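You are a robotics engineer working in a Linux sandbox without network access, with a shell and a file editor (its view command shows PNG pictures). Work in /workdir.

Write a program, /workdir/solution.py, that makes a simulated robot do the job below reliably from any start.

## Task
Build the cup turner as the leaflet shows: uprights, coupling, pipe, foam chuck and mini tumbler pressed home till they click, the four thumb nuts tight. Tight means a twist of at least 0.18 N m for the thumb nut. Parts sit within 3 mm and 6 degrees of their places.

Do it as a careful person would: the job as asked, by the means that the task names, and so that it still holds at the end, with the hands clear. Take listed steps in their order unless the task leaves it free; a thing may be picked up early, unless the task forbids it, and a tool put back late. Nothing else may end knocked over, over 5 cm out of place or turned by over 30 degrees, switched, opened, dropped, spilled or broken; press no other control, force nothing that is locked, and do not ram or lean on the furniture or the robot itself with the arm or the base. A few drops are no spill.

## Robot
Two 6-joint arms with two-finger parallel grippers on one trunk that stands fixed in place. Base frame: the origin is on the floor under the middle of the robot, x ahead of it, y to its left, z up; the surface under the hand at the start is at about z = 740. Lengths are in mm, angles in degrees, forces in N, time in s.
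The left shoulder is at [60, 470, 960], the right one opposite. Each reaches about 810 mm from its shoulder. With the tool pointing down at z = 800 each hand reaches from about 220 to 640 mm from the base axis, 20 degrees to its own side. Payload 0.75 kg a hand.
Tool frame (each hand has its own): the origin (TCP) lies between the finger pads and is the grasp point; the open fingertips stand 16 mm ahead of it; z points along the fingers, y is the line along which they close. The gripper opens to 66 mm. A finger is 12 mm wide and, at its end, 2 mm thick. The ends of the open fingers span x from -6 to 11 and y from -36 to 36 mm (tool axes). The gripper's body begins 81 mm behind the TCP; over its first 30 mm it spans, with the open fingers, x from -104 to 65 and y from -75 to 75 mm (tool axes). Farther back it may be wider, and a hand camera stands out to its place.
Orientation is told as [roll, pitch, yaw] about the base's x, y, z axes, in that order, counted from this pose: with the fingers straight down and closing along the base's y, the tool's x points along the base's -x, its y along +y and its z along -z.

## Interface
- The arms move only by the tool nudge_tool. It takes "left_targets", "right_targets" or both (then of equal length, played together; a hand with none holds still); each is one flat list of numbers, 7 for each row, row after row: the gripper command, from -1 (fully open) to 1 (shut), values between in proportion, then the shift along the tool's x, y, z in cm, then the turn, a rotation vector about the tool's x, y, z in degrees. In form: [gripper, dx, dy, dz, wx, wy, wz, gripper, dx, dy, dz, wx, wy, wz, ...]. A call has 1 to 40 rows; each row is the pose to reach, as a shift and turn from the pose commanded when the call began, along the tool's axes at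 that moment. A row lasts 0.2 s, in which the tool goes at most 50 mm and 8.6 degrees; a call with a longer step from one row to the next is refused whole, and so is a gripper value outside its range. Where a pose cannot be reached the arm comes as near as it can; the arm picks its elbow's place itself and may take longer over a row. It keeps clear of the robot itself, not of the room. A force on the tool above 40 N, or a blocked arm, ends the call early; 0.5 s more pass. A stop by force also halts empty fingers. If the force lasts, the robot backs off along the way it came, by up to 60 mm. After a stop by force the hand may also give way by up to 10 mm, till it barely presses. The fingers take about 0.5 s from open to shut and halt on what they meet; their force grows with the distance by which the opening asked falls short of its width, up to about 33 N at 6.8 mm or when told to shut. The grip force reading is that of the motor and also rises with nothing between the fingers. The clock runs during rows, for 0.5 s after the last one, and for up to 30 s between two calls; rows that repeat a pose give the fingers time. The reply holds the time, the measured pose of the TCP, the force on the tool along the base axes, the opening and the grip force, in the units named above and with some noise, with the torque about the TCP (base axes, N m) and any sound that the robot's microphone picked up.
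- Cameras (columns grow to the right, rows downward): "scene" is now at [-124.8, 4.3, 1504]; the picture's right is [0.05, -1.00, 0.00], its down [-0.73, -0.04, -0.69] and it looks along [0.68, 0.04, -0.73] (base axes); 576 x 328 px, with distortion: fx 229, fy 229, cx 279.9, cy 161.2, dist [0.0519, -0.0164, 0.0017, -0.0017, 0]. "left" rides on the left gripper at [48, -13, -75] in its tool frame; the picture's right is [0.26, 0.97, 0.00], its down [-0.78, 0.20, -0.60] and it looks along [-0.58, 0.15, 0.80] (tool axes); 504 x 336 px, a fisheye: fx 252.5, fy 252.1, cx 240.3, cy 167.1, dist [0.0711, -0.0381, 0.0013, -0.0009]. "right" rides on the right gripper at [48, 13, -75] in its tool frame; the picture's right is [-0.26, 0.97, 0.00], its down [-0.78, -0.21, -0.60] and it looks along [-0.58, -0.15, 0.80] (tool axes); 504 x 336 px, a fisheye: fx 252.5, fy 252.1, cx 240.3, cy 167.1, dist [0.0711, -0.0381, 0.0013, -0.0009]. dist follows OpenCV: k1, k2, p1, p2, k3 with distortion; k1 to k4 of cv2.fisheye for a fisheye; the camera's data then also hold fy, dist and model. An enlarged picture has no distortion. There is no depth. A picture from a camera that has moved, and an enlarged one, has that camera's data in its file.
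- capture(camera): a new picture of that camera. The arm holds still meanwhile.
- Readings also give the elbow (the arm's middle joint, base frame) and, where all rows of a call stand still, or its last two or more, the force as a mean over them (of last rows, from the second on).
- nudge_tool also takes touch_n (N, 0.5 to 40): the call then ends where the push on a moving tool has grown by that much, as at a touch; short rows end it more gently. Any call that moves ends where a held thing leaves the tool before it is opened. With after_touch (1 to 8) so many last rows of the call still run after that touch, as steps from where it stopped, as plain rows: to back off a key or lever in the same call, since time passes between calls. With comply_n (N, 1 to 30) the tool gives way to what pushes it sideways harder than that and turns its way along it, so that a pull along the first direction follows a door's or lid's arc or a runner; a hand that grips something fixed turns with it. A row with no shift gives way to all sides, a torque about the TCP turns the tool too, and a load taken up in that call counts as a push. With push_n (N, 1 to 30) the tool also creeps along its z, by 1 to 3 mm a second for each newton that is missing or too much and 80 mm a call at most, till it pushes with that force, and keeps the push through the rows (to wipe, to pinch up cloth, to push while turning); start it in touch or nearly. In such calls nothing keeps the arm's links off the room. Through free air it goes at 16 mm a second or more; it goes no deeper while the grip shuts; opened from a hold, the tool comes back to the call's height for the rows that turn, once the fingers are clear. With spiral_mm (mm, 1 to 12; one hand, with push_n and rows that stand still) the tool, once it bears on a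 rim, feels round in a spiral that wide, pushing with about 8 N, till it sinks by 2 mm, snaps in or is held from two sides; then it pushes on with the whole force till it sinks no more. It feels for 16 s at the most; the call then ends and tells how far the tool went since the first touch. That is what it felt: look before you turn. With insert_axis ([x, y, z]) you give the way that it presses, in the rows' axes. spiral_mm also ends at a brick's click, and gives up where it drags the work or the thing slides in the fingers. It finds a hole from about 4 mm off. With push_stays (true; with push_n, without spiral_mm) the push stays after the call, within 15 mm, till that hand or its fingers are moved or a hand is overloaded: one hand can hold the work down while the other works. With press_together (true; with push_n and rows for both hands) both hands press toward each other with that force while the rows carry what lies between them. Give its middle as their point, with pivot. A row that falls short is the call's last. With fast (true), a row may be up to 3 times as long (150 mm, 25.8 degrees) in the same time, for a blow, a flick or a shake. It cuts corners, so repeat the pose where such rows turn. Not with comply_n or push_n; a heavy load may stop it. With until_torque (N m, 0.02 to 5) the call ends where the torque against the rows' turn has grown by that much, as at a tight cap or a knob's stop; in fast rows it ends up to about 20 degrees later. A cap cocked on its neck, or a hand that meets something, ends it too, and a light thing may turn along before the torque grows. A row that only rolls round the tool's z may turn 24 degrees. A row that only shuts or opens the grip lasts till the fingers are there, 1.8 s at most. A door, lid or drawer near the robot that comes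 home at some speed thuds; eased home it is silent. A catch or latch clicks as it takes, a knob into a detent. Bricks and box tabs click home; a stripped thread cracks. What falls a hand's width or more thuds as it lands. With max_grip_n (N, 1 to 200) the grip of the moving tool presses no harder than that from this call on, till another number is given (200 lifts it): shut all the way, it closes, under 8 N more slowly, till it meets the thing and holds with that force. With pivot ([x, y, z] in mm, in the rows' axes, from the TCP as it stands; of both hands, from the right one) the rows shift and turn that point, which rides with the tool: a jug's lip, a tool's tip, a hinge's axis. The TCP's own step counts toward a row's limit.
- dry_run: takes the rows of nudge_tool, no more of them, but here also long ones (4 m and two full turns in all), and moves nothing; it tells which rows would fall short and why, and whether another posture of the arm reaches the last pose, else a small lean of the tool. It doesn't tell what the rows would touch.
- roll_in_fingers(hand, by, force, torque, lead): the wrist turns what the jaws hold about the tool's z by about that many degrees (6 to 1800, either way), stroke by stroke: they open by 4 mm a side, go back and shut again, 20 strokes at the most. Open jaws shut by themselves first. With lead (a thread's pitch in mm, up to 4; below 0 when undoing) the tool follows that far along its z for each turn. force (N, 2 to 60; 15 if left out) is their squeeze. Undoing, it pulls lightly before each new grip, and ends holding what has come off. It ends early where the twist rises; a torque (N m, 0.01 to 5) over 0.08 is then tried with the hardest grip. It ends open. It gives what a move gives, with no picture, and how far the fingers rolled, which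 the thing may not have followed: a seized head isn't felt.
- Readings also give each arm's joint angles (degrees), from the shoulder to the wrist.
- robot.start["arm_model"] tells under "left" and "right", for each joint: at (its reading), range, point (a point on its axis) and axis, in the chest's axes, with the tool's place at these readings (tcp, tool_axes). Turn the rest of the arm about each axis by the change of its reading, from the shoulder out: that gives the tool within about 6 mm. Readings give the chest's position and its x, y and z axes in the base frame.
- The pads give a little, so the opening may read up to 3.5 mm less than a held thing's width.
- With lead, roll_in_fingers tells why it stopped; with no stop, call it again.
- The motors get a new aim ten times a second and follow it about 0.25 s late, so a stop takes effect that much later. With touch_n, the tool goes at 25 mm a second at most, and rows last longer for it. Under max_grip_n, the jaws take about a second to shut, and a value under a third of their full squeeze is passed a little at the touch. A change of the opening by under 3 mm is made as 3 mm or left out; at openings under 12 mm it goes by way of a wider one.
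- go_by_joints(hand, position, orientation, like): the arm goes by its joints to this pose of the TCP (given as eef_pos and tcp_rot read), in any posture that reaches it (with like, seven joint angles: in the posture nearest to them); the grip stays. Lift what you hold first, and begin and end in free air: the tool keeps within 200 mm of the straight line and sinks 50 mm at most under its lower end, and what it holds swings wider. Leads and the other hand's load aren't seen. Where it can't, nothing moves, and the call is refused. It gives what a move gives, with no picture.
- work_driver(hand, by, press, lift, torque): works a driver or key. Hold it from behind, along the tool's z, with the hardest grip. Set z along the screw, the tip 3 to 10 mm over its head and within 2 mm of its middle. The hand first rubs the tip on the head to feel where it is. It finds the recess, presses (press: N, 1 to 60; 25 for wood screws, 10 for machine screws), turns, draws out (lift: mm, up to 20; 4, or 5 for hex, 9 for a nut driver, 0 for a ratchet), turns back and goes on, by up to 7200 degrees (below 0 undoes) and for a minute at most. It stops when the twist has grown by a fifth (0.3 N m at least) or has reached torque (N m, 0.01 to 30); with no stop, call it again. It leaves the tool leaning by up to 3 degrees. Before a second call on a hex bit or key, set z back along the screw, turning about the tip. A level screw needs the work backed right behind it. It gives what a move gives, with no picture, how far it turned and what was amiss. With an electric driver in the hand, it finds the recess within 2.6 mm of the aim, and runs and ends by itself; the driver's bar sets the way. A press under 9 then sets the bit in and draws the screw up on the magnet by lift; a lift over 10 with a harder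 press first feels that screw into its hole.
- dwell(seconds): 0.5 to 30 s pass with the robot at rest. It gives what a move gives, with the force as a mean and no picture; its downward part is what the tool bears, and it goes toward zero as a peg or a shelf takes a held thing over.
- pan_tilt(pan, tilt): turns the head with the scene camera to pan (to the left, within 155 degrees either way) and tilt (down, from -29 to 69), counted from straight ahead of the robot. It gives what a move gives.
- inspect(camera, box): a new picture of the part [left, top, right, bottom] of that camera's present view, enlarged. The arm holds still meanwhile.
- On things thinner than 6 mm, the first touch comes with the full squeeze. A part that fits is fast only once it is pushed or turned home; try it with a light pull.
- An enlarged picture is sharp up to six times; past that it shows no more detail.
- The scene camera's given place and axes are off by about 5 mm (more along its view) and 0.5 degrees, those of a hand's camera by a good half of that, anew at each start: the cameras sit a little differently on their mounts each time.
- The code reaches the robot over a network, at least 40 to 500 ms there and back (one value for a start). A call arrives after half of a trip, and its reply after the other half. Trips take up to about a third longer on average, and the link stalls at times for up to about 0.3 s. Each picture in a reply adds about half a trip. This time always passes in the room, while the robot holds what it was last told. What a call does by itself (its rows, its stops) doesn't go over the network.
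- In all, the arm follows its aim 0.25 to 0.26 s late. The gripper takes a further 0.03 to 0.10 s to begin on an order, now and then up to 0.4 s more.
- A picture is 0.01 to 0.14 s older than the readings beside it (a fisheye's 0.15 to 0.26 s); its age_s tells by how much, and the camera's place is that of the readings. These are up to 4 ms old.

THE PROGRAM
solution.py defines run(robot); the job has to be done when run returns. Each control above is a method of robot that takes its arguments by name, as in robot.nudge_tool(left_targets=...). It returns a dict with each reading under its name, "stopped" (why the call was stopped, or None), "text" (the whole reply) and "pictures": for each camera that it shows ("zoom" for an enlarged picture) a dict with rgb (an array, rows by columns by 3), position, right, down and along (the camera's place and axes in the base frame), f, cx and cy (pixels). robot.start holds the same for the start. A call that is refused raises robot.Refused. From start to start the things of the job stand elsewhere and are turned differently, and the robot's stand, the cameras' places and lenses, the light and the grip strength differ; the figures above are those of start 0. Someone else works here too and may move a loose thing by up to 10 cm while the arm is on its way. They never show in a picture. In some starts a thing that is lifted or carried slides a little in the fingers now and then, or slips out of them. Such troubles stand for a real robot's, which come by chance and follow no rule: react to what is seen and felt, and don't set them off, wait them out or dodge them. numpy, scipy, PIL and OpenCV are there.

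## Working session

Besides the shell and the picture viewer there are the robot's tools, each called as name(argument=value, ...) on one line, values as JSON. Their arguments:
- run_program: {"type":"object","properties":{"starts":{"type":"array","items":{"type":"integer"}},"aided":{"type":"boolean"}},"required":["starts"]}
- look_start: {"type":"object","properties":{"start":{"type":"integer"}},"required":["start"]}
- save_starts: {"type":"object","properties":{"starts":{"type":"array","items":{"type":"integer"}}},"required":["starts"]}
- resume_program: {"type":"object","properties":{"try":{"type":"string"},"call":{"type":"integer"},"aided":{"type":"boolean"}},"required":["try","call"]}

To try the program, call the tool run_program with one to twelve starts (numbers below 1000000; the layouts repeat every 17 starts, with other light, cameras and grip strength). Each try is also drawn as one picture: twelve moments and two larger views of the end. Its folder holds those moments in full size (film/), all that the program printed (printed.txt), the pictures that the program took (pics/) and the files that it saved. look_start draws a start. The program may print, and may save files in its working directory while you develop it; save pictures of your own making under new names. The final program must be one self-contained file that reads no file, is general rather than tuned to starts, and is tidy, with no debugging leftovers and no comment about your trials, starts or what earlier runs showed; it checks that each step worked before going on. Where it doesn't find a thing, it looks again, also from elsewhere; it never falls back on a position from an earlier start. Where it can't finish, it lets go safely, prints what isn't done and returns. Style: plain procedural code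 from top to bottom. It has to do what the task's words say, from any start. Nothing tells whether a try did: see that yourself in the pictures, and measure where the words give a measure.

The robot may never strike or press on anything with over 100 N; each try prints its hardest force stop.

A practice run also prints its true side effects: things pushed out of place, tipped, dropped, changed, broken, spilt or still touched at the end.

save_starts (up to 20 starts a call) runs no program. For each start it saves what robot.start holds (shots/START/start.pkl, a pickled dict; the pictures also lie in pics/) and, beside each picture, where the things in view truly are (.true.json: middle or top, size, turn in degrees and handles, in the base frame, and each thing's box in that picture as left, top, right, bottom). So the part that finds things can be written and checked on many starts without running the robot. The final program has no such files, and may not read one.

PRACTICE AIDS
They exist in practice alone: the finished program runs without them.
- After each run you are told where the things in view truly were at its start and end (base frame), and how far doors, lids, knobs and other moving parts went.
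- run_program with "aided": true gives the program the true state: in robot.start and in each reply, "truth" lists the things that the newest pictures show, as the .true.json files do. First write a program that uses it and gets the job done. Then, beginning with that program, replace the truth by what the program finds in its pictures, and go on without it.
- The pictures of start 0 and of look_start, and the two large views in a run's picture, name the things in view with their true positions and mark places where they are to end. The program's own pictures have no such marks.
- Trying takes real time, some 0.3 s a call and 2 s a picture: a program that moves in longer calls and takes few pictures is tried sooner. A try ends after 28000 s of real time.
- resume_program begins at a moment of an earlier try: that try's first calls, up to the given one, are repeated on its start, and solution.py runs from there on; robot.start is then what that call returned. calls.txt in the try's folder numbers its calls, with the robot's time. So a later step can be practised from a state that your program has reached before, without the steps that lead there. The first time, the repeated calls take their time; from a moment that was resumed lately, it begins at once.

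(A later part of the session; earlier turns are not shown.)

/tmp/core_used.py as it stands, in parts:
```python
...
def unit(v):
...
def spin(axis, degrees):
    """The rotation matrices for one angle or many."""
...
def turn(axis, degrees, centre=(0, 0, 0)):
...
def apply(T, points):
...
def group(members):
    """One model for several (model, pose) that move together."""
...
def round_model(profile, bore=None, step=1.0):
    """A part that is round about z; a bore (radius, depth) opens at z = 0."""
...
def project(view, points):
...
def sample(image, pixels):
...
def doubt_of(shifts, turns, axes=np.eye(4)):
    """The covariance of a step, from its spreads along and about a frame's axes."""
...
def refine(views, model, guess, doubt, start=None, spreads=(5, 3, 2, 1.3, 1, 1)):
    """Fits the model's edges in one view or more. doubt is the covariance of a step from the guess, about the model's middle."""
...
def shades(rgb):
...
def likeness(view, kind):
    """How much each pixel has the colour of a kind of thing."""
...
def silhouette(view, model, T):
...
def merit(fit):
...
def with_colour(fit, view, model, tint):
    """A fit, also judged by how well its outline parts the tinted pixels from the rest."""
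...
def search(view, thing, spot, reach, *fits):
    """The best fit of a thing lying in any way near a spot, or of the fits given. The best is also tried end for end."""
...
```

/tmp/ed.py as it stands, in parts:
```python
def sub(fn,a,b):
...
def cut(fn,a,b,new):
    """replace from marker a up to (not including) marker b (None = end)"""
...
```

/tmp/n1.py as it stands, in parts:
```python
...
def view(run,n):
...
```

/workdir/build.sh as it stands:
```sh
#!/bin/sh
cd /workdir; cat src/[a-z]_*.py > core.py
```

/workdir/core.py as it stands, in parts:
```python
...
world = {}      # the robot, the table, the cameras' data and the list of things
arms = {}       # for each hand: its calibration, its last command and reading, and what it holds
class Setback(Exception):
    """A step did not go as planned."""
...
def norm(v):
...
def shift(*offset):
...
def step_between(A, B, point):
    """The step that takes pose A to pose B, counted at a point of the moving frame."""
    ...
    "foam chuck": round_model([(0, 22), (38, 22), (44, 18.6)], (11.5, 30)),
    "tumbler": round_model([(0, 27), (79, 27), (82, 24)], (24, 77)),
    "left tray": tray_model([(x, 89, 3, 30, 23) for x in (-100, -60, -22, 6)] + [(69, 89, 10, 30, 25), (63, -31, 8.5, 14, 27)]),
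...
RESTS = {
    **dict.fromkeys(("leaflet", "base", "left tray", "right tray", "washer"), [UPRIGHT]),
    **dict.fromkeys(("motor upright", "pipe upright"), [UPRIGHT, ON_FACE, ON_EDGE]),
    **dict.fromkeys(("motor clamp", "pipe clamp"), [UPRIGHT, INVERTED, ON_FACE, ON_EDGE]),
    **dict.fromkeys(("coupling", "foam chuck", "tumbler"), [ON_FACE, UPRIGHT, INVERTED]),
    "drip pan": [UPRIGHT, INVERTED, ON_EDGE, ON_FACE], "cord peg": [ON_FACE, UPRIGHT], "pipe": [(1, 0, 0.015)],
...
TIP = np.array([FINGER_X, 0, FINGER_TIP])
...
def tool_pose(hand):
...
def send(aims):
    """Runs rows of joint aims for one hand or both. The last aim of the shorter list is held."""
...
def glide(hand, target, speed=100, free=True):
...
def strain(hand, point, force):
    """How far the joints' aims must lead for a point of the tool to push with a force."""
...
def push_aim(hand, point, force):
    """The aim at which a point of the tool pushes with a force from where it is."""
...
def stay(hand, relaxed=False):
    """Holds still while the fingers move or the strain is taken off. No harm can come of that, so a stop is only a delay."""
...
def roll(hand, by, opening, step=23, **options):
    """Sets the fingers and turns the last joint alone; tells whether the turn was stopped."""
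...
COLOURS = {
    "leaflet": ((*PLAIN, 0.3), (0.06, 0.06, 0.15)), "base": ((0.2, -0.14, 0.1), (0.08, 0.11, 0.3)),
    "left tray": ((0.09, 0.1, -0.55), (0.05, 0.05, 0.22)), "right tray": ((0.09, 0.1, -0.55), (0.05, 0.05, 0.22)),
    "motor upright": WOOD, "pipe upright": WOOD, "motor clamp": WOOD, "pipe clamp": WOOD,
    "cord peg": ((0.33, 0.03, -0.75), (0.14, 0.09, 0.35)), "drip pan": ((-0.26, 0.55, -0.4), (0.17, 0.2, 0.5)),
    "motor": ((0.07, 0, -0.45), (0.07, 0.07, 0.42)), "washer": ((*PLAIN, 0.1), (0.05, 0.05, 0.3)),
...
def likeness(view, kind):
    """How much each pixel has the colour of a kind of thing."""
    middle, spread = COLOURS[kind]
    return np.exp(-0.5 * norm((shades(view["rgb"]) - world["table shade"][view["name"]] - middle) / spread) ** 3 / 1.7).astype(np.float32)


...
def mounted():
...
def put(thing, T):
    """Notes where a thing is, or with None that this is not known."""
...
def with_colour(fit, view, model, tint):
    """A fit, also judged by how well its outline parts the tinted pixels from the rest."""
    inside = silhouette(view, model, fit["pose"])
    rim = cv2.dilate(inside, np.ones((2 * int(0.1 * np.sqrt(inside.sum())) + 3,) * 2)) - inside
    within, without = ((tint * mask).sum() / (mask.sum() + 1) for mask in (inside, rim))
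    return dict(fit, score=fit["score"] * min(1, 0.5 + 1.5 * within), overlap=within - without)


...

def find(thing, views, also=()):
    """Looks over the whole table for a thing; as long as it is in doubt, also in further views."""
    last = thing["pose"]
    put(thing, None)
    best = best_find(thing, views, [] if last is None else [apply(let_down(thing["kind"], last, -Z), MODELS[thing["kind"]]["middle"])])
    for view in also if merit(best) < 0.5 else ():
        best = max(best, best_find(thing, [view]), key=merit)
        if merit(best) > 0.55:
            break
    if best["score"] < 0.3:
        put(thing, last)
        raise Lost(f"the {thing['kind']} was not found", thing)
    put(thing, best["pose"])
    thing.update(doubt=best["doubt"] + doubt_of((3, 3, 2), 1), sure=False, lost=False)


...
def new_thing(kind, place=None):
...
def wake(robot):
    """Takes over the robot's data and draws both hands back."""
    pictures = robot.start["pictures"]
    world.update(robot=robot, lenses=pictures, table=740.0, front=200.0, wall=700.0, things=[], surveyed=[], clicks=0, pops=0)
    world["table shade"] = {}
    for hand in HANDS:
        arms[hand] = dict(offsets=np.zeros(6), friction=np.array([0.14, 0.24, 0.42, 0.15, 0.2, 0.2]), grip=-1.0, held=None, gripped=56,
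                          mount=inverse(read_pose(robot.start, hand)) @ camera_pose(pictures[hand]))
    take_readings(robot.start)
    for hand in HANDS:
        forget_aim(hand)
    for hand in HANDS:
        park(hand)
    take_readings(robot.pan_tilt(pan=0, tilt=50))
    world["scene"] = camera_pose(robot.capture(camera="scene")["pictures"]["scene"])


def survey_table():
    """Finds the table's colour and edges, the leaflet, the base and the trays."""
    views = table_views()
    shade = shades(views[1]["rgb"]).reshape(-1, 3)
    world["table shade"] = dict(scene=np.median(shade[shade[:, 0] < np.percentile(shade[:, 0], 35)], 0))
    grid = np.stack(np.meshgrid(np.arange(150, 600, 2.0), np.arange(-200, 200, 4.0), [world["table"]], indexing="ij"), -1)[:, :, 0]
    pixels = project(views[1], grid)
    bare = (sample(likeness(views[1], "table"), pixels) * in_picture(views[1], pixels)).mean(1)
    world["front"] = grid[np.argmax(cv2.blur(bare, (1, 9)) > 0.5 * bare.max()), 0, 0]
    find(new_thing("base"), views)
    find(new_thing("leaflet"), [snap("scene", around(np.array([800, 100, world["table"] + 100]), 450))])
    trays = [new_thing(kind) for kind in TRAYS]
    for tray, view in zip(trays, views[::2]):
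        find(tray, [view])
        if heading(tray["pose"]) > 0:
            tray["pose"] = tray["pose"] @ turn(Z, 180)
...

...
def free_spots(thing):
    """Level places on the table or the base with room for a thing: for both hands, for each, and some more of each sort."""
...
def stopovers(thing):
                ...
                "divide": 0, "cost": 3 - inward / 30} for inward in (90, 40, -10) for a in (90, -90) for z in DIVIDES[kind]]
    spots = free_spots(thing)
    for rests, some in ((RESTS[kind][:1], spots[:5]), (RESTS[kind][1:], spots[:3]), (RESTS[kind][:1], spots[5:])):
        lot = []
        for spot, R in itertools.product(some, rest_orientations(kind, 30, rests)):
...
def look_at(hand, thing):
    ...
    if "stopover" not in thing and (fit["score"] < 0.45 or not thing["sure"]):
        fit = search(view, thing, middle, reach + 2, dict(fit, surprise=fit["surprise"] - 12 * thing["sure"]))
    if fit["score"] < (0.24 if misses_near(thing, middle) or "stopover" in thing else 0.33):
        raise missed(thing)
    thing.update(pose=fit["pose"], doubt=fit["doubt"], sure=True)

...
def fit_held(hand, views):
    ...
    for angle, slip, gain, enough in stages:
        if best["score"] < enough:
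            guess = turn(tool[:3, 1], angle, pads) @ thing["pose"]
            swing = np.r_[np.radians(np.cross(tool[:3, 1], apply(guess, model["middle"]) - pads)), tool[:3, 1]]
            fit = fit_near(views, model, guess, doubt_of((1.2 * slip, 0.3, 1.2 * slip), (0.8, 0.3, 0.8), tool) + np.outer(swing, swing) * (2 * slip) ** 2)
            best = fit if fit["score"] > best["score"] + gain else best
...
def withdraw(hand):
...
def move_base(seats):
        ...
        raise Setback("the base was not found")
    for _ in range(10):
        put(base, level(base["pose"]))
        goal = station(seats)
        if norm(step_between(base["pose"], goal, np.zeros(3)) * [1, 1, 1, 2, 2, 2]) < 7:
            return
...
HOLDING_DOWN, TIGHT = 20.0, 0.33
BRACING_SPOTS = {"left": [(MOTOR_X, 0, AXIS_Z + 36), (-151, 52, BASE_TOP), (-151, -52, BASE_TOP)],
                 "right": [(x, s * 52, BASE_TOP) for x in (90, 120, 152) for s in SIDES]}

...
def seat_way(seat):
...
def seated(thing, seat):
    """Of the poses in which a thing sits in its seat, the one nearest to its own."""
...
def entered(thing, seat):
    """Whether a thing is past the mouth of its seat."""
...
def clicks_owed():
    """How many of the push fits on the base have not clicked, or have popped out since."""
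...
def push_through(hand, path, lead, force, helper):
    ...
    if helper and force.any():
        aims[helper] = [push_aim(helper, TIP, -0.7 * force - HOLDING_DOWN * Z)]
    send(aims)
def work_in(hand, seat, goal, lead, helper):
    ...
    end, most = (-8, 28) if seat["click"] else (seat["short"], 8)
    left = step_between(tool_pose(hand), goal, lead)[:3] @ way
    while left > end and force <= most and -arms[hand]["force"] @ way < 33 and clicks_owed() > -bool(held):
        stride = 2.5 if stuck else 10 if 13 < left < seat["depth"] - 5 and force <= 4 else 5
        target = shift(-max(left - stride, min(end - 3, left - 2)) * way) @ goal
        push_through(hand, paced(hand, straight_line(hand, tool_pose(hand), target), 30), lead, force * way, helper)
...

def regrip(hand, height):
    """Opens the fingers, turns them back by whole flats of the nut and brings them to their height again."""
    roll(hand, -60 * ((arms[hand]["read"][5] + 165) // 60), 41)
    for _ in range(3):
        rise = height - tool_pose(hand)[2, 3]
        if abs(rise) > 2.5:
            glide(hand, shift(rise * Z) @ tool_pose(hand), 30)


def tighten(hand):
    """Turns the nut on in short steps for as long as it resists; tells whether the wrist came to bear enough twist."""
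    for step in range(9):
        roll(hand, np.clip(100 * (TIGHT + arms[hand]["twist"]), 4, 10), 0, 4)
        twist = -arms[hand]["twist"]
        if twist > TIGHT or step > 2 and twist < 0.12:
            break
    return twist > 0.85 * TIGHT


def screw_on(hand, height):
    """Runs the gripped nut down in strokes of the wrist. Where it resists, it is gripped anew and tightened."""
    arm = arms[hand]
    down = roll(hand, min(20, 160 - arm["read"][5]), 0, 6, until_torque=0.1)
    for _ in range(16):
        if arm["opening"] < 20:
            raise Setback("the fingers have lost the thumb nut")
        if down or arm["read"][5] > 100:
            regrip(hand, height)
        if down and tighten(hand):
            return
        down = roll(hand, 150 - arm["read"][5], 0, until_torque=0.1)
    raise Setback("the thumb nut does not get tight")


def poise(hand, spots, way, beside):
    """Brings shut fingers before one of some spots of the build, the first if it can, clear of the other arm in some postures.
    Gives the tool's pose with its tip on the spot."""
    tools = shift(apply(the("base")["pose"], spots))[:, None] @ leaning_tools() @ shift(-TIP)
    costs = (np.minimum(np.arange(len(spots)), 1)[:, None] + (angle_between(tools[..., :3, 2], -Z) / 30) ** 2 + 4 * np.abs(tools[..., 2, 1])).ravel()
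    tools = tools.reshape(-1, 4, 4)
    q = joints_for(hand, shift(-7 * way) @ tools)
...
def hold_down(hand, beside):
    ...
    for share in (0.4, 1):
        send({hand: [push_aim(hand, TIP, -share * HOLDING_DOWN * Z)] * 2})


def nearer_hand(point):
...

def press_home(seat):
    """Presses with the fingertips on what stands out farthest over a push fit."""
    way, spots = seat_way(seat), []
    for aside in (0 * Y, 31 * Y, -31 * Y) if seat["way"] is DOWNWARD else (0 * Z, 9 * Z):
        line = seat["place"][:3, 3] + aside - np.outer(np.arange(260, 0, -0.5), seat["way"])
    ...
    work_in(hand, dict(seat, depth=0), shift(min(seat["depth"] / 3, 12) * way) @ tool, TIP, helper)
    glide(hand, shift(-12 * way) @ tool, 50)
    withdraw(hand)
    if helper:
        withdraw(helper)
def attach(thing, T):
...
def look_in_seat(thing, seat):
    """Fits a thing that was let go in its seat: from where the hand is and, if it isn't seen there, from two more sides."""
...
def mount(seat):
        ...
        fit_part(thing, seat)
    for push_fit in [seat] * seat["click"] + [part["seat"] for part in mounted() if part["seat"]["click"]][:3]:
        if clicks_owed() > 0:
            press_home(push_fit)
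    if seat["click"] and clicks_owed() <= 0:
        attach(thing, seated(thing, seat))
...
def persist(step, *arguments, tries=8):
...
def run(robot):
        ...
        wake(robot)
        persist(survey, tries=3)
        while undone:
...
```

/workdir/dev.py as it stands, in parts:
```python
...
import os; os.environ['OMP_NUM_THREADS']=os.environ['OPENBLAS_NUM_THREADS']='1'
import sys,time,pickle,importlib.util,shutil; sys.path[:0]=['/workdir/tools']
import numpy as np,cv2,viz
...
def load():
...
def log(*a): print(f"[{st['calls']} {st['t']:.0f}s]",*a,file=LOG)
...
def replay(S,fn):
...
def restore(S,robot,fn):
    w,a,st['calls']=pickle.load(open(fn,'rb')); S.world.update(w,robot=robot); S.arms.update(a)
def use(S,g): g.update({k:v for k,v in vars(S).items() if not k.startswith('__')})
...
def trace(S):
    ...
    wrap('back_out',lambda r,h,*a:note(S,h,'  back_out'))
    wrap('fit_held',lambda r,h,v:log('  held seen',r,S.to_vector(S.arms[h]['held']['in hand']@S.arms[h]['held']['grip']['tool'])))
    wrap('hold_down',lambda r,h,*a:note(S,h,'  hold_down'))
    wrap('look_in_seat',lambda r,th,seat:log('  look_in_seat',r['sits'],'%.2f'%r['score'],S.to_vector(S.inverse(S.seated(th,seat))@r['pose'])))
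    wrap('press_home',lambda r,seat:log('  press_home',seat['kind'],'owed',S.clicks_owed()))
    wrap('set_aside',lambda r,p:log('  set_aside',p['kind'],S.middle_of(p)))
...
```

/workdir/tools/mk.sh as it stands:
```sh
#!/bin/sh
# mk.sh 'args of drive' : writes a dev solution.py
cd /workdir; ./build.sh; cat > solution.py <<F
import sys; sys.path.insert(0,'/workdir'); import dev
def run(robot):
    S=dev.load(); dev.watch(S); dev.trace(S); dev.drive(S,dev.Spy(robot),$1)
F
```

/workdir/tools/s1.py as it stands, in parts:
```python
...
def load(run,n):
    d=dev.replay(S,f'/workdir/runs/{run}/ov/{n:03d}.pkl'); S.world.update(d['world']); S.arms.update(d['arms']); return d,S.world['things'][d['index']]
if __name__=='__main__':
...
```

View /tmp/m.jpg

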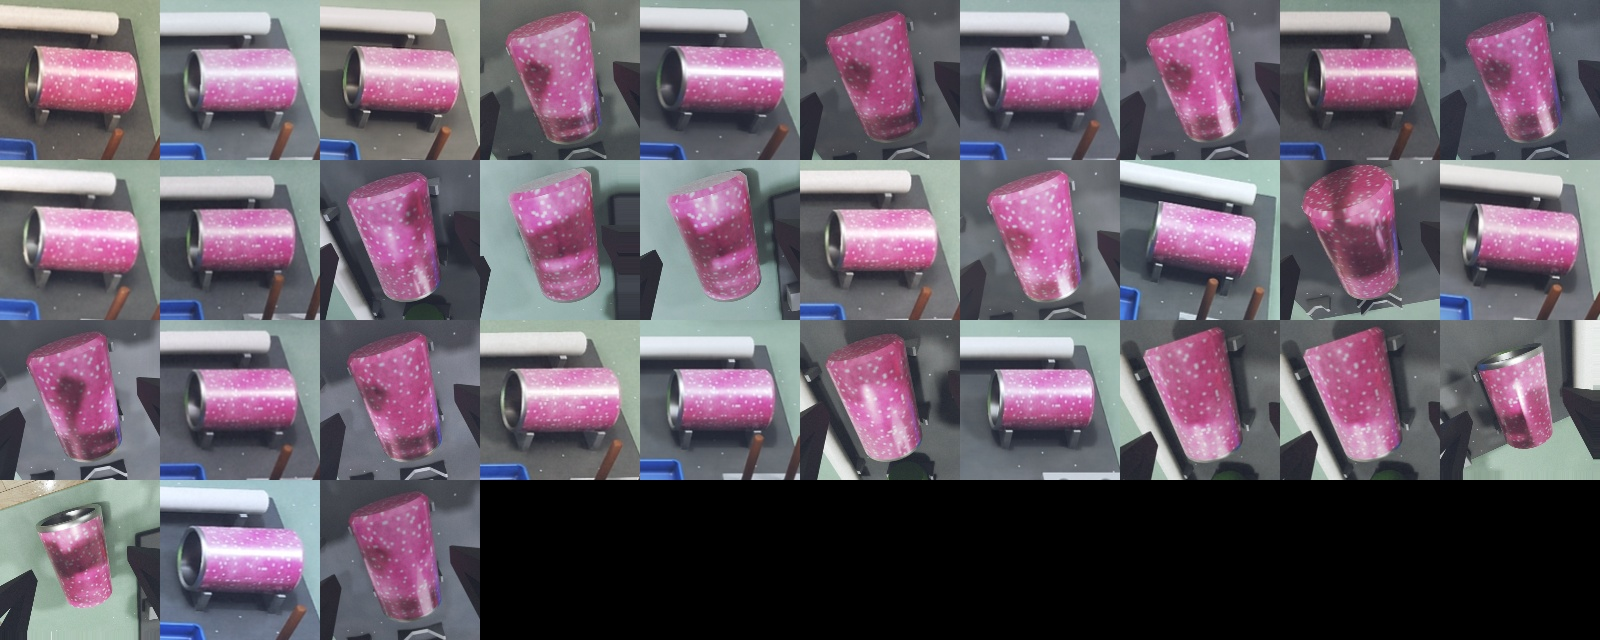

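```bash
cd /workdir; cat > /tmp/t6.py <<'E'
import sys; sys.path.insert(0,'/workdir'); import dev,numpy as np,cv2,glob,re,pickle
import os; os.chdir('/tmp')
S=dev.load(); k='tumbler'; M0=S.MODELS[k]
def contrast(view,T,tint):
    out=S.unit(np.cross(np.cross(T[:3,2],view['camera'][:3,3]-T[:3,3]),T[:3,2]))
    ring=27*S.spin(T[:3,2],np.linspace(-55,55,12))@out
    a=S.sample(tint,S.project(view,S.apply(T,np.outer([2,77],S.Z))[:,None]+ring)).mean(1)
    return a[1]-a[0]
data=[]
for run in sorted(glob.glob('/workdir/runs/03[67]*')+glob.glob('/workdir/runs/04[13]*')):
    if not os.path.exists(run+'/state_0.pkl') or not os.path.exists(run+'/ov'): continue
    w,a,_=pickle.load(open(run+'/state_0.pkl','rb')); S.world.update(w); S.arms.update(a)
    L=open(run+'/log.txt').read().split('\n')
    for i,l in enumerate(L):
        m=re.search(r'#(\d+) (?:search )?(.*) (left|right|scene) sc (\S+)',l)
        if not m or m.group(2)!=k or float(m.group(4))<0.4 or any('held seen' in x for x in L[i+1:i+3]): continue
        n=int(m.group(1))
        if not os.path.exists(f'{run}/ov/{n:03d}.pkl'): continue
        d=dev.replay(S,f'{run}/ov/{n:03d}.pkl'); T=d['fit']['pose']; v=d['view']
        F=S.turn(S.Z,180,S.apply(T,M0['middle']))@T
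        if '043_start64' in run and n>=256: T,F=F,T
        sh=S.shades(v['rgb'])[S.silhouette(v,M0,T)>0]-S.world['table shade'][v['name']]
        data.append((v,T,F,S.likeness(v,k),sh))
np.set_printoptions(precision=2)
for sc in (1,0):
    c=np.array([np.percentile(d[4],[25,50,75],axis=0) for d in data if (d[0]['name']=='scene')==sc]); print(sc,c.mean(0),c[:,1].min(0),c[:,1].max(0))
for z,bore in ((None,24),(3.5,24),(4.5,24),(5.5,24),(4.5,23),(4.5,25)):
    M=S.round_model([(0,27),(79,27),(82,24)] if z is None else [(0,27.2),(z-0.2,27.2),(z+0.2,26.8),(79,26.8),(82,24)],(bore,77)); R={}
    for v,T,F,tint,_ in data:
        out=[]
        for P in (T,F):
            f=S.refine([v],M,P,S.doubt_of((8,8,3),(5,5,10)),None,(7,5,4,3,2,1.5,1,1)); raw=f['score']; f=S.with_colour(f,v,M,tint); out.append((S.merit(f),contrast(v,f['pose'],tint),raw))
        R.setdefault(v['name']=='scene',[]).append((out[0][0]-out[1][0],out[0][1]-out[1][1],out[0][2]))
    for s,r in R.items():
        r=np.array(r); print(z,bore,'scene' if s else 'hand ','score %.2f'%r[:,2].mean(),'dm',np.sort(r[:,0])[:8],'with contrast',np.sort(r[:,0]+0.3*r[:,1])[:6])
E
python /tmp/t6.py
```

```text
1 [[ 0.22  0.18 -0.41]
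 [ 0.41  0.27 -0.05]
 [ 0.62  0.38  0.12]] [ 0.32  0.22 -0.16] [0.52 0.33 0.06]
0 [[ 0.47  0.26 -0.36]
 [ 0.64  0.37 -0.16]
 [ 0.78  0.45 -0.  ]] [ 0.53  0.29 -0.41] [0.71 0.41 0.08]
None 24 scene score 0.64 dm [-0.11 -0.09 -0.09 -0.07 -0.07 -0.06 -0.05 -0.05] with contrast [-0.05 -0.04 -0.01  0.    0.    0.  ]
None 24 hand  score 0.65 dm [-0.05 -0.05 -0.01  0.01  0.03  0.08  0.08  0.1 ] with contrast [-0.04  0.03  0.11  0.11  0.18  0.19]
3.5 24 scene score 0.61 dm [-0.02 -0.01 -0.01  0.02  0.02  0.02  0.03  0.03] with contrast [-0.1  -0.08 -0.06 -0.01  0.02  0.09]
3.5 24 hand  score 0.58 dm [-0.01 -0.01  0.02  0.09  0.1   0.1   0.1   0.1 ] with contrast [0.05 0.07 0.14 0.17 0.18 0.19]
4.5 24 scene score 0.60 dm [-0.03  0.    0.02  0.02  0.04  0.04  0.05  0.05] with contrast [-0.09 -0.05 -0.    0.04  0.05  0.09]
4.5 24 hand  score 0.55 dm [-0.01 -0.   -0.    0.06  0.08  0.08  0.08  0.08] with contrast [-0.09  0.12  0.14  0.18  0.19  0.19]
5.5 24 scene score 0.55 dm [-0.03 -0.03 -0.02 -0.01 -0.01  0.    0.    0.  ] with contrast [-0.09 -0.05 -0.01 -0.01  0.05  0.05]
5.5 24 hand  score 0.52 dm [-0.03 -0.02 -0.02  0.02  0.03  0.07  0.08  0.08] with contrast [-0.07  0.08  0.12  0.15  0.17  0.17]
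4.5 23 scene score 0.59 dm [-0.02 -0.    0.01  0.01  0.02  0.02  0.02  0.03] with contrast [-0.07 -0.05 -0.03  0.02  0.02  0.08]
4.5 23 hand  score 0.54 dm [-0.01 -0.    0.02  0.06  0.09  0.09  0.09  0.1 ] with contrast [-0.07  0.13  0.14  0.17  0.17  0.18]
4.5 25 scene score 0.61 dm [-0.01  0.03  0.05  0.05  0.05  0.06  0.06  0.06] with contrast [-0.03 -0.01  0.02  0.07  0.07  0.09]
4.5 25 hand  score 0.53 dm [-0.02 -0.01 -0.    0.05  0.05  0.06  0.07  0.07] with contrast [-0.11  0.09  0.16  0.16  0.16  0.18]
```

```bash
cd /workdir; python - <<'E'
s=open('/tmp/t6.py').read()
s=s.replace("for z,bore in ((None,24),(3.5,24),(4.5,24),(5.5,24),(4.5,23),(4.5,25)):","S.COLOURS[k]=((0.52,0.32,-0.1),(0.26,0.16,0.45))\nfor z,bore in ((4,24),(4,25),(4,25.7)):")
s=s.replace("'dm',np.sort(r[:,0])[:8],'with contrast',np.sort(r[:,0]+0.3*r[:,1])[:6])","'\\n  dm',r[:,0],'\\n  dc',r[:,1])")
open('/tmp/t6.py','w').write(s)
E
python /tmp/t6.py
```

```text
1 [[ 0.22  0.18 -0.41]
 [ 0.41  0.27 -0.05]
 [ 0.62  0.38  0.12]] [ 0.32  0.22 -0.16] [0.52 0.33 0.06]
0 [[ 0.47  0.26 -0.36]
 [ 0.64  0.37 -0.16]
 [ 0.78  0.45 -0.  ]] [ 0.53  0.29 -0.41] [0.71 0.41 0.08]
4 24 scene score 0.61 
  dm [ 0.03  0.04  0.06 -0.01  0.03  0.06  0.06  0.09  0.05  0.04  0.08  0.06  0.02  0.09  0.04 -0.01] 
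  dc [ 0.2   0.25 -0.01 -0.2  -0.08  0.14  0.04  0.34  0.22  0.34  0.35  0.14 -0.14  0.35  0.22 -0.2 ]
4 24 hand  score 0.56 
  dm [0.06 0.08 0.11 0.09 0.11 0.14 0.12 0.11 0.14 0.11 0.07 0.13 0.   0.   0.09 0.08 0.09] 
  dc [ 0.4   0.52  0.6   0.13  0.21  0.23  0.12  0.54  0.23  1.16  0.85  0.4   0.64  0.64 -0.08  0.21  0.75]
4 25 scene score 0.62 
  dm [0.06 0.08 0.08 0.03 0.06 0.06 0.09 0.09 0.08 0.02 0.07 0.07 0.05 0.1  0.04 0.04] 
  dc [ 0.22  0.24  0.23 -0.2  -0.05  0.16  0.06  0.34  0.23  0.34  0.34  0.14 -0.2   0.34  0.22 -0.2 ]
4 25 hand  score 0.55 
  dm [-0.04  0.1   0.08  0.08  0.1   0.14  0.12  0.12  0.16  0.1   0.08  0.14  0.    0.    0.12  0.1   0.07] 
  dc [-0.29  0.53  0.6   0.15  0.2   0.24  0.12  0.59  0.2   1.17  0.85  0.41  0.64  0.64 -0.08  0.21  0.76]
4 25.7 scene score 0.61 
  dm [0.12 0.09 0.1  0.06 0.08 0.11 0.11 0.1  0.08 0.04 0.1  0.08 0.07 0.09 0.11 0.07] 
  dc [ 0.29  0.24  0.23 -0.2  -0.05  0.12  0.25  0.35  0.24  0.34  0.33  0.14 -0.18  0.34  0.21 -0.18]
4 25.7 hand  score 0.53 
  dm [-0.04  0.06  0.07  0.05  0.1   0.14  0.13  0.11  0.15  0.09  0.04  0.12 -0.   -0.    0.1   0.1   0.06] 
  dc [-0.28  0.52  0.59  0.14  0.19  0.25  0.13  0.59  0.21  1.17  0.86  0.41  0.64  0.64 -0.08  0.25  0.76]
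```

```bash
cd /workdir; python - <<'E'
s=open('/tmp/t6.py').read()
s=s.replace("((4,24),(4,25),(4,25.7))","((4,24.5),(4,25.2),(3.5,25.2))")
s=s.replace("[(0,27.2),(z-0.2,27.2),(z+0.2,26.8),(79,26.8),(82,24)]","[(0,27.2),(z,27.2),(z+0.3,26.95),(z+0.7,26.8),(79,26.8),(82,24)]")
open('/tmp/t6.py','w').write(s)
E
python /tmp/t6.py | grep -v dc; grep -h -B1 "held seen" runs/04[13]*/log.txt | grep tumbler | cut -c1-100
```

```text
1 [[ 0.22  0.18 -0.41]
 [ 0.41  0.27 -0.05]
 [ 0.62  0.38  0.12]] [ 0.32  0.22 -0.16] [0.52 0.33 0.06]
0 [[ 0.47  0.26 -0.36]
 [ 0.64  0.37 -0.16]
 [ 0.78  0.45 -0.  ]] [ 0.53  0.29 -0.41] [0.71 0.41 0.08]
4 24.5 scene score 0.63 
  dm [0.02 0.02 0.02 0.01 0.01 0.01 0.05 0.06 0.02 0.01 0.05 0.03 0.03 0.05 0.02 0.01] 
4 24.5 hand  score 0.59 
  dm [ 0.03  0.11  0.1   0.1   0.13  0.12  0.14  0.15  0.16  0.11  0.08  0.17 -0.03 -0.03  0.12  0.08  0.1 ] 
4 25.2 scene score 0.63 
  dm [ 0.04  0.05  0.05  0.06  0.02  0.05  0.06 -0.    0.04 -0.    0.05  0.04  0.06  0.07  0.04  0.04] 
4 25.2 hand  score 0.58 
  dm [ 0.08  0.07  0.09  0.07  0.12  0.1   0.12  0.11  0.17  0.11  0.07  0.16 -0.04 -0.04  0.15  0.09  0.07] 
3.5 25.2 scene score 0.63 
  dm [ 0.03  0.04  0.03  0.06  0.01  0.04  0.06 -0.01  0.03 -0.    0.07  0.03  0.05  0.07  0.02  0.04] 
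3.5 25.2 hand  score 0.60 
  dm [ 0.09  0.08  0.09  0.08  0.14  0.09  0.08  0.1   0.21  0.1   0.07  0.16 -0.04 -0.05  0.12  0.07  0.07] 
[869 1791s]   #340 tumbler right+scene sc 0.52 su 0 [-0.1  0.   0.4 -0.4  0.1 -0.2] 1.2s
[872 1796s]   #346 tumbler right+scene sc 0.57 su 0 [-0.1  0.1 -0.3 -0.1  0.1  0.1] 1.2s
[793 1578s]   #290 tumbler right+scene sc 0.60 su 0 [ 0.  -0.2  0.3  0.1  0.  -0.3] 0.6s
[796 1582s]   #294 tumbler right+scene sc 0.73 su 0 [ 0. -0.  0.  0.  0. -0.] 0.8s
[781 2006s]   #306 tumbler right+scene sc 0.51 su 0 [-0.1 -0.   0.2 -0.1 -0.   0.1] 1.1s
[784 2013s]   #312 tumbler right+scene sc 0.50 su 0 [ 0.  -0.   0.1 -0.  -0.1 -0. ] 1.0s
[713 1690s]   #330 tumbler right+scene sc 0.52 su 0 [ 0.   0.2  0.5 -0.1  0.  -0.2] 0.9s
[716 1696s]   #336 tumbler right+scene sc 0.47 su 0 [-0.1 -0.  -0.1 -0.1 -0.   0.1] 0.9s
[569 1304s]   #259 tumbler right sc 0.45 su 0 [ 0.1  0.2  0.5 -0.1  0.6  0.2] 0.2s
[1104 2347s]   #381 tumbler right+scene sc 0.61 su 2 [ 0.1  0.7 -0.1  0.4 -0.2 -0.8] 0.7s
[1109 2353s]   #387 tumbler right+scene sc 0.45 su 0 [-0.1 -0.4  0.1 -0.3 -0.  -0.4] 0.5s
[1136 2404s]   #393 tumbler right+scene sc 0.46 su 0 [ 1.  -1.  -0.4 -0.6  0.  -0.6] 1.1s
[1141 2412s]   #399 tumbler right+scene sc 0.44 su 0 [-0.  -0.1  0.1 -0.   0.1 -0.2] 0.6s
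[1169 2466s]   #403 tumbler right+scene sc 0.63 su 1 [-0.1 -0.7 -0.1 -0.1 -0.  -0.3] 0.4s
[1173 2470s]   #409 tumbler right+scene sc 0.48 su 1 [ 0.2 -0.5  0.3 -0.3  0.  -0.5] 1.0s
[1200 2522s]   #415 tumbler right+scene sc 0.43 su 1 [ 0.3 -1.  -0.5 -0.5 -0.  -0.1] 0.9s
[1204 2529s]   #421 tumbler right+scene sc 0.45 su 1 [ 0.4  0.1 -0.4 -0.6  0.   0.1] 1.0s
[985 2571s]   #422 tumbler right+scene sc 0.54 su 0 [ 0.1  0.   0.1 -0.  -0.1 -0.3] 1.0s
[988 2576s]   #428 tumbler right+scene sc 0.42 su 0 [ 0.  -0.   0.  -0.  -0.1 -0. ] 1.0s
[994 2584s]   #434 tumbler right+scene sc 0.44 su 0 [-0.   0.  -0.1 -0.  -0.1 -0. ] 0.6s
```

```bash
cd /workdir; python - <<'E'
s=open('/tmp/t6.py').read()
s=s.replace("((4,24.5),(4,25.2),(3.5,25.2))","((4,25.2),)")
s=s.replace("f=S.with_colour(f,v,M,tint)","f=S.with_colour(f,v,S.round_model([(4,27),(79,27),(82,24)]),tint)")
open('/tmp/t7.py','w').write(s)
E
python /tmp/t7.py | tail -6
```

```text
4 25.2 scene score 0.63 
  dm [0.08 0.07 0.07 0.06 0.04 0.08 0.09 0.03 0.07 0.02 0.07 0.07 0.08 0.09 0.07 0.06] 
  dc [ 0.22  0.24  0.23 -0.2   0.21  0.36  0.25  0.33  0.24  0.33  0.34  0.34  0.22  0.34  0.46  0.28]
4 25.2 hand  score 0.58 
  dm [ 0.12  0.11  0.13  0.11  0.16  0.09  0.11  0.15  0.2   0.13  0.09  0.18 -0.    0.01  0.17  0.1   0.08] 
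  dc [0.4  0.53 0.59 0.14 0.13 0.15 0.13 0.59 0.19 1.18 0.85 0.37 0.63 0.64 0.57 0.22 0.76]
```

```bash
cd /workdir; cat /tmp/ed.py; python - <<'E'
import sys; sys.path.insert(0,'/tmp'); from ed import *
# A: colours
sub('src/g_look.py','''"base": ((0.2, -0.14, 0.1), (0.08, 0.11, 0.3)),
    "left tray": ((0.09, 0.1, -0.55), (0.05, 0.05, 0.22)), "right tray": ((0.09, 0.1, -0.55), (0.05, 0.05, 0.22)),''','''"base": ((0.2, -0.15, 0.12), (0.1, 0.13, 0.3)),
    "left tray": ((0.09, 0.11, -0.56), (0.06, 0.09, 0.28)), "right tray": ((0.1, 0.1, -0.42), (0.06, 0.08, 0.28)),''')
sub('src/g_look.py','''    """How much each pixel has the colour of a kind of thing."""
    middle, spread = COLOURS[kind]
''','''    """How much each pixel has the colour of a kind of thing. Each time that one was not found, more colours will do."""
    middle, spread = COLOURS[kind] * np.array([[1], [1 + 0.3 * min(world["unfound"].count(kind), 3)]])
''')
sub('src/g_look.py','def find(thing, views, also=()):','def find(thing, views, also=(), enough=0.3):')
sub('src/g_look.py','''    if best["score"] < 0.3:
        put(thing, last)
''','''    if best["score"] < enough:
        put(thing, last)
        world["unfound"].append(thing["kind"])
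''')
sub('src/h_survey.py','things=[], surveyed=[], clicks=0, pops=0)','things=[], surveyed=[], unfound=[], clicks=0, pops=0)')
sub('src/h_survey.py','''    find(new_thing("base"), views)
''','''    enough = 0.3 if world["unfound"] else 0.42
    find(new_thing("base"), views, (), enough)
''')
sub('src/h_survey.py','find(tray, [view])','find(tray, [view], (), enough)')
sub('src/m_run.py','persist(survey, tries=3)','persist(survey, tries=4)')
# C: tumbler
sub('src/c_parts.py','''"tumbler": round_model([(0, 27), (79, 27), (82, 24)], (24, 77)),''','''"tumbler": dict(round_model([(0, 27.2), (4, 27.2), (4.3, 26.95), (4.7, 26.8), (79, 26.8), (82, 24)], (25.2, 77)),
                    coloured=round_model([(4, 27), (79, 27), (82, 24)])),''')
sub('src/g_look.py','inside = silhouette(view, model, fit["pose"])','inside = silhouette(view, model.get("coloured", model), fit["pose"])')
sub('src/j_handle.py','''dict(fit, surprise=fit["surprise"] - 12 * thing["sure"]))''','''dict(fit, surprise=fit["surprise"] - 12 * (thing["sure"] or thing["kind"] != "thumb nut")))''')
sub('src/j_handle.py','''thing.update(pose=fit["pose"], doubt=fit["doubt"], sure=True)''','''thing.update(pose=fit["pose"], doubt=fit["doubt"], sure=fit["pose"][:3, 2] @ thing["pose"][:3, 2] > 0)''')
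# B: tightening
cut('src/l_fit.py','def regrip(hand, height):','def poise(','''def regrip(hand, height):
    """Opens the fingers, turns them back by whole flats of the nut and grips it anew at a height.
    The hand then bears down on it, so that the base does not turn along."""
    stay(hand, relaxed=True)
    roll(hand, -60 * ((arms[hand]["read"][5] + 165) // 60), 41)
    for _ in range(3):
        rise = height - tool_pose(hand)[2, 3]
        if abs(rise) > 2.5:
            glide(hand, shift(rise * Z) @ tool_pose(hand), 30)
    arms[hand]["grip"] = 1.0
    send({hand: [arms[hand]["aim"]] * 3 + [push_aim(hand, TIP, -8 * Z)]})


def tighten(hand):
    """Turns the nut on in short steps for as long as it resists; tells whether the wrist came to bear enough twist."""
    for step in range(7):
        roll(hand, np.clip(100 * (TIGHT + arms[hand]["twist"]), 4, 10), 0, 4)
        twist = -arms[hand]["twist"]
        if twist > TIGHT or step > 2 and twist < 0.12:
            break
    stay(hand, relaxed=True)
    if 0.12 <= twist < 0.85 * TIGHT:
        raise Setback("the thumb nut resists, but does not get tight")
    return twist > 0.12


def screw_on(hand, height):
    """Runs the gripped nut down in strokes of the wrist. Where it resists, it is gripped anew and tightened."""
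    arm = arms[hand]
    down = roll(hand, min(20, 160 - arm["read"][5]), 0, 6, until_torque=0.1)
    for _ in range(16):
        if arm["opening"] < 20:
            raise Setback("the fingers have lost the thumb nut")
        if down or arm["read"][5] > 100:
            regrip(hand, height)
        if down and tighten(hand):
            return
        down = roll(hand, 150 - arm["read"][5], 0, until_torque=0.1)
    raise Setback("the thumb nut does not get tight")


''')
# D: bracing
sub('src/l_fit.py','for x in (90, 120, 152)','for x in (90, 120, 146)')
sub('src/l_fit.py','''aims[helper] = [push_aim(helper, TIP, -0.7 * force - HOLDING_DOWN * Z)]''','''aims[helper] = [arms[helper]["braced aim"] + strain(helper, TIP, -0.65 * force)]''')
sub('src/l_fit.py','''        send({hand: [push_aim(hand, TIP, -share * HOLDING_DOWN * Z)] * 2})
''','''        send({hand: [push_aim(hand, TIP, -share * HOLDING_DOWN * Z)] * 2})
    arms[hand].update({"braced aim": arms[hand]["aim"], "braced at": tool_pose(hand)[:3, 3]})
''')
sub('src/l_fit.py','''            left = step_between(tool_pose(hand), goal, lead)[:3] @ way
    send(''','''            left = step_between(tool_pose(hand), goal, lead)[:3] @ way
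        if helper and norm(tool_pose(helper)[:3, 3] - arms[helper]["braced at"]) > 9:
            break
    send(''')
sub('src/l_fit.py','''def press_home(seat):
    """Presses with the fingertips on what stands out farthest over a push fit."""
    way, spots = seat_way(seat), []
''','''def press_home(part):
    """Looks how far a push fit is in, and presses with the fingertips on what stands out farthest over it."""
    seat, fit = part["seat"], look_in_seat(part, part["seat"])
    if fit["score"] > 0.27 and entered(fit, seat):
        attach(part, fit["pose"])
    way, spots = seat_way(seat), []
''')
sub('src/l_fit.py','''    glide(hand, shift(-12 * way) @ tool, 50)
    withdraw(hand)
''','''    if clicks_owed() <= 0:
        attach(part, seated(part, seat))
    glide(hand, shift(-12 * way) @ tool, 50)
    withdraw(hand)
''')
sub('src/l_fit.py','''    for push_fit in [seat] * seat["click"] + [part["seat"] for part in mounted() if part["seat"]["click"]][:3]:
        if clicks_owed() > 0:
            press_home(push_fit)
''','''    for part in [thing] * seat["click"] + [part for part in mounted() if part["seat"]["click"] and world["pops"]][:3]:
        if clicks_owed() > 0:
            press_home(part)
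''')
# E
sub('src/i_grips.py','''    spots = free_spots(thing)
    for rests, some in ((RESTS[kind][:1], spots[:5]), (RESTS[kind][1:], spots[:3]), (RESTS[kind][:1], spots[5:])):''','''    spots = free_spots(thing)
    safe = [spot for spot in spots if spot[2] < world["table"] + 1 and spot[0] > world["front"] + 60]
    for rests, some in ((RESTS[kind][:1], spots[:5]), (RESTS[kind][:1], spots[5:]), (RESTS[kind][1:3], safe[:3])):''')
# F
sub('src/k_base.py','''    for _ in range(10):
        put(base, level''','''    for attempt in range(10):
        put(base, level''')
sub('src/k_base.py','[1, 1, 1, 2, 2, 2]) < 7:','[1, 1, 1, 2, 2, 2]) < 7 + attempt:')
sub('dev.py',"lambda r,seat:log('  press_home',seat['kind']","lambda r,seat:log('  press_home',seat['kind']")
sub('dev.py',"S.world.update(w,robot=robot)","S.world.update({'unfound':[],**w},robot=robot)")
E
./build.sh; python -m pyflakes core.py 2>/dev/null; cat tools/fake.py; grep -n "RESTS" core.py
```

```text
def sub(fn,a,b):
    fn='/workdir/'+fn; s=open(fn).read(); assert s.count(a)==1,(fn,a,s.count(a)); open(fn,'w').write(s.replace(a,b))
def cut(fn,a,b,new):
    """replace from marker a up to (not including) marker b (None = end)"""
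    fn='/workdir/'+fn; s=open(fn).read(); i=s.index(a); j=len(s) if b is None else s.index(b,i+1); open(fn,'w').write(s[:i]+new+s[j:])
"""kinematic dry run of the whole job on all layouts: fake.py layouts..."""
import sys,os; sys.path.insert(0,'/workdir')
import dev, core as S, numpy as np, time, traceback
from scipy.spatial.transform import Rotation
OFF={0:(-12,10),1:(0,0),2:(-11,2),3:(0,-50),4:(46,-86),5:(100,50),6:(0,-44),7:(100,-100),8:(50,0),9:(0,-50),10:(0,0),11:(100,50),12:(50,-50),13:(150,50),14:(50,-150),15:(0,0),16:(50,-90)}
BASE={0:(481,73,-114),1:(459,58,15),2:(455,74,14),3:(449,-3,-13),4:(539,2,104),5:(532,120,-91),6:(462,27,-154),7:(527,-2,63),8:(483,56,-151),9:(481,89,-15),10:(468,58,163),11:(578,138,147),12:(502,38,-119),13:(591,186,148),14:(562,-108,-90),15:(449,60,146),16:(451,-10,-110)}
class R:
    class Refused(Exception): pass
    def __init__(s):
        s.cmd={h:S.pose(S.DOWN,[220,.85*S.SHOULDERS[h][1],1100]) for h in S.HANDS}; s.w=dict.fromkeys(S.HANDS,66.); s.t=0; s.width=dict.fromkeys(S.HANDS,0); s.n=0; s.pics=0
    def reply(s):
        r=dict(text='',stopped=None,t=s.t)
        for h in S.HANDS:
            q=S.joints_for(h,s.cmd[h]); T=S.arm_poses(h,q+S.friction_band(h,q)[0])[0]
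            r.update({h+'_eef_pos':T[:3,3],h+'_tcp_rot':Rotation.from_matrix(T[:3,:3]@S.DOWN).as_euler('xyz',degrees=True),h+'_gripper_width':s.w[h],h+'_grip_force':30,h+'_force':[0,0,0],h+'_wrist_torque':np.zeros(3)})
        return r
    def nudge_tool(s,**k):
        for h in S.HANDS:
            if h+'_targets' in k:
                a=np.reshape(k[h+'_targets'],(-1,7)); n=len(a); s.cmd[h]=s.cmd[h]@S.from_vector(np.r_[a[-1,1:4]*10,a[-1,4:]]); s.w[h]=33*(1-a[-1,0])
                if a[-1,0]==1: s.w[h]=s.width[h]
        s.t+=.2*n+1; s.n+=1; return s.reply()
def setup(L,disorder=True):
    dx,dy=OFF[L]; r=R(); S.world.clear(); S.world.update(robot=r,table=740.,front=250.+dx,wall=409+dy+340.,things=[],surveyed=[],clicks=0,pops=0)
    for h in S.HANDS: S.arms[h]=dict(offsets=np.zeros(6),friction=np.zeros(6)+.03,grip=-1.,gripped=56,held=None,mount=S.pose(np.array([[.26*(1 if h=='left' else -1),.97,0],[-.78,.2*(1 if h=='left' else -1),-.6],[-.58,.15*(1 if h=='left' else -1),.8]]).T,[48,-13 if h=='left' else 13,-75]))
    S.take_readings(r.reply())
    for h in S.HANDS: S.forget_aim(h)
    S.new_thing('base',S.on_table(*BASE[L])); S.new_thing('leaflet',S.on_table(665+dx,170+dy,0))
    for k,y in (('left tray',409),('right tray',-258)):
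        T=S.on_table(443+dx,y+dy,-90); S.new_thing(k,T)
        for kind,p in S.TRAYS[k]: S.new_thing(kind,T@p)
    def lay(th,x,y,up,a):
        m=S.MODELS[th['kind']]; th['pose']=None; th['pose']=S.let_down(th['kind'],S.shift(x,y,800)@S.turn(S.Z,a)@S.aligning(np.array(up,float),S.Z)@S.shift(-m['middle']),-S.Z)
    nuts=[t for t in S.world['things'] if t['kind']=='thumb nut']
    if disorder:
        if L in (0,3,9,10,12,16): lay(nuts[0],306+dx,-135+dy,(0,.81,.59),40*L)
        if L in (13,15): lay(nuts[1],300+dx,-215+dy,(0,0,-1),40*L)
        if L in (7,8): lay(S.the('motor upright'),*{7:(641,524,(1,0,0),-130),8:(578,612,(1,0,0),88)}[L])
        if L in (10,14): lay(S.the('motor upright'),*{10:(594,492,(0,0,1),55),14:(644,353,(0,0,1),11)}[L])
        if L==14: lay(S.the('pipe clamp'),318,304,(1,0,0),0)
    return r
def stub():
    def snap(c,p): S.world['robot'].t+=1; S.world['robot'].pics+=1; return dict(camera=np.eye(4),name=c)
    S.search=lambda v,th,*a:dict(pose=th['pose'],score=.8,doubt=S.doubt_of(.3,.3),surprise=0)
    S.snap=snap; S.aimed_at=lambda v,*a:v
    S.fit_near=lambda v,m,T,d:dict(pose=T,score=.8,doubt=S.doubt_of(.3,.3),surprise=0)
    tk=S.take
    def take(h,th,g,*a): S.world['robot'].width[h]=g['width']; tk(h,th,g,*a); th['kind']=='base' and legs.append('%s%s'%(h[0],g['tool'][:2,3].round().astype(int).tolist()))
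    S.take=take
    wi=S.work_in
    def work_in(h,seat,*a): r=wi(h,dict(seat,click=False),*a); S.world['clicks']+=seat['click']; return r
    S.work_in=work_in
    S.push_aim=lambda h,p,f:S.resting_aim(h,S.joints(h))
    S.friction_band=lambda h,q:(0*q,0*q)
    if hasattr(S,'screw_on'): S.screw_on=lambda h,z:setattr(S.world['robot'],'t',S.world['robot'].t+70)
    pl=S.plan
    def plan(th,seat):
        r=pl(th,seat); h,g,p,T=r; legs.append(h[0].upper()+('>' if S.arms[h]['held'] is th else '<')+('seat' if p is seat else 'air' if 'divide' in p else 'stop' if 'cost' in p else '')+'%.0f'%S.angle_between(T[:3,2],-S.Z)); return r
    S.plan=plan
    po=S.poise
    def poise(h,*a):
        T=po(h,*a); legs.append('help%s%s/%.0f'%(h[0],S.apply(S.inverse(S.the('base')['pose'])@T,S.TIP).round().astype(int).tolist(),S.angle_between(T[:3,2],-S.Z))); return T
    S.poise=poise
    sa=S.set_aside
    def set_aside(p): sa(p); legs.append('ASIDE %s %s'%(p['kind'],S.middle_of(p).round()))
    S.set_aside=set_aside
legs=[]
if __name__=='__main__':
    stub()
    for L in map(int,sys.argv[1:]):
        r=setup(L); t0=time.process_time(); out=[]
        try:
            for seat in S.SEATS: seat['shunned']=[]
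            for k,seat in enumerate(S.SEATS[:int(os.environ.get('N',20))]):
                for attempt in range(3):
                    legs.clear(); b=S.the('base')['pose'][:2,3].round()
                    try: S.next_step(S.SEATS[k:]); ok=True
                    except S.OutOfReach as e:
                        ok=False; legs.append('OUT '+str(e))
                    if S.norm(b-S.the('base')['pose'][:2,3])>3: out.append('BASE %s'%S.the('base')['pose'][:2,3].round())
                    if legs[:]!=['L<0','L>seat0'] and legs!=['R<0','R>seat0']: out.append(seat['kind']+' '+' '.join(legs))
                    if ok: break
                else: raise S.Setback('gave up')
        except S.Setback as e: out.append(f'FAILED {legs} {e} '+' '.join(f.name for f in traceback.extract_tb(e.__traceback__)))
        print(L,'t %.0f calls %d pics %d cpu %.0f'%(r.t,r.n,r.pics,time.process_time()-t0),' | '.join(out),flush=True)
349:RESTS = {
1078:    for R in rest_orientations(kind, step, RESTS[kind] + LEANS.get(kind, [])):
1121:                                [world["table"] + (model["middle"][2] if len(RESTS[thing["kind"]]) == 1 else 15)], indexing="ij"), -1)[:, :, 0]
1500:    for rests, some in ((RESTS[kind][:1], spots[:5]), (RESTS[kind][:1], spots[5:]), (RESTS[kind][1:3], safe[:3])):
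```

```bash
cd /workdir; sed -i 's/surveyed=\[\],clicks=0/surveyed=[],unfound=[],clicks=0/' tools/fake.py; tools/mk.sh 'last=0'; cat solution.py
```

```text
import sys; sys.path.insert(0,'/workdir'); import dev
def run(robot):
    S=dev.load(); dev.watch(S); dev.trace(S); dev.drive(S,dev.Spy(robot),last=0)
```

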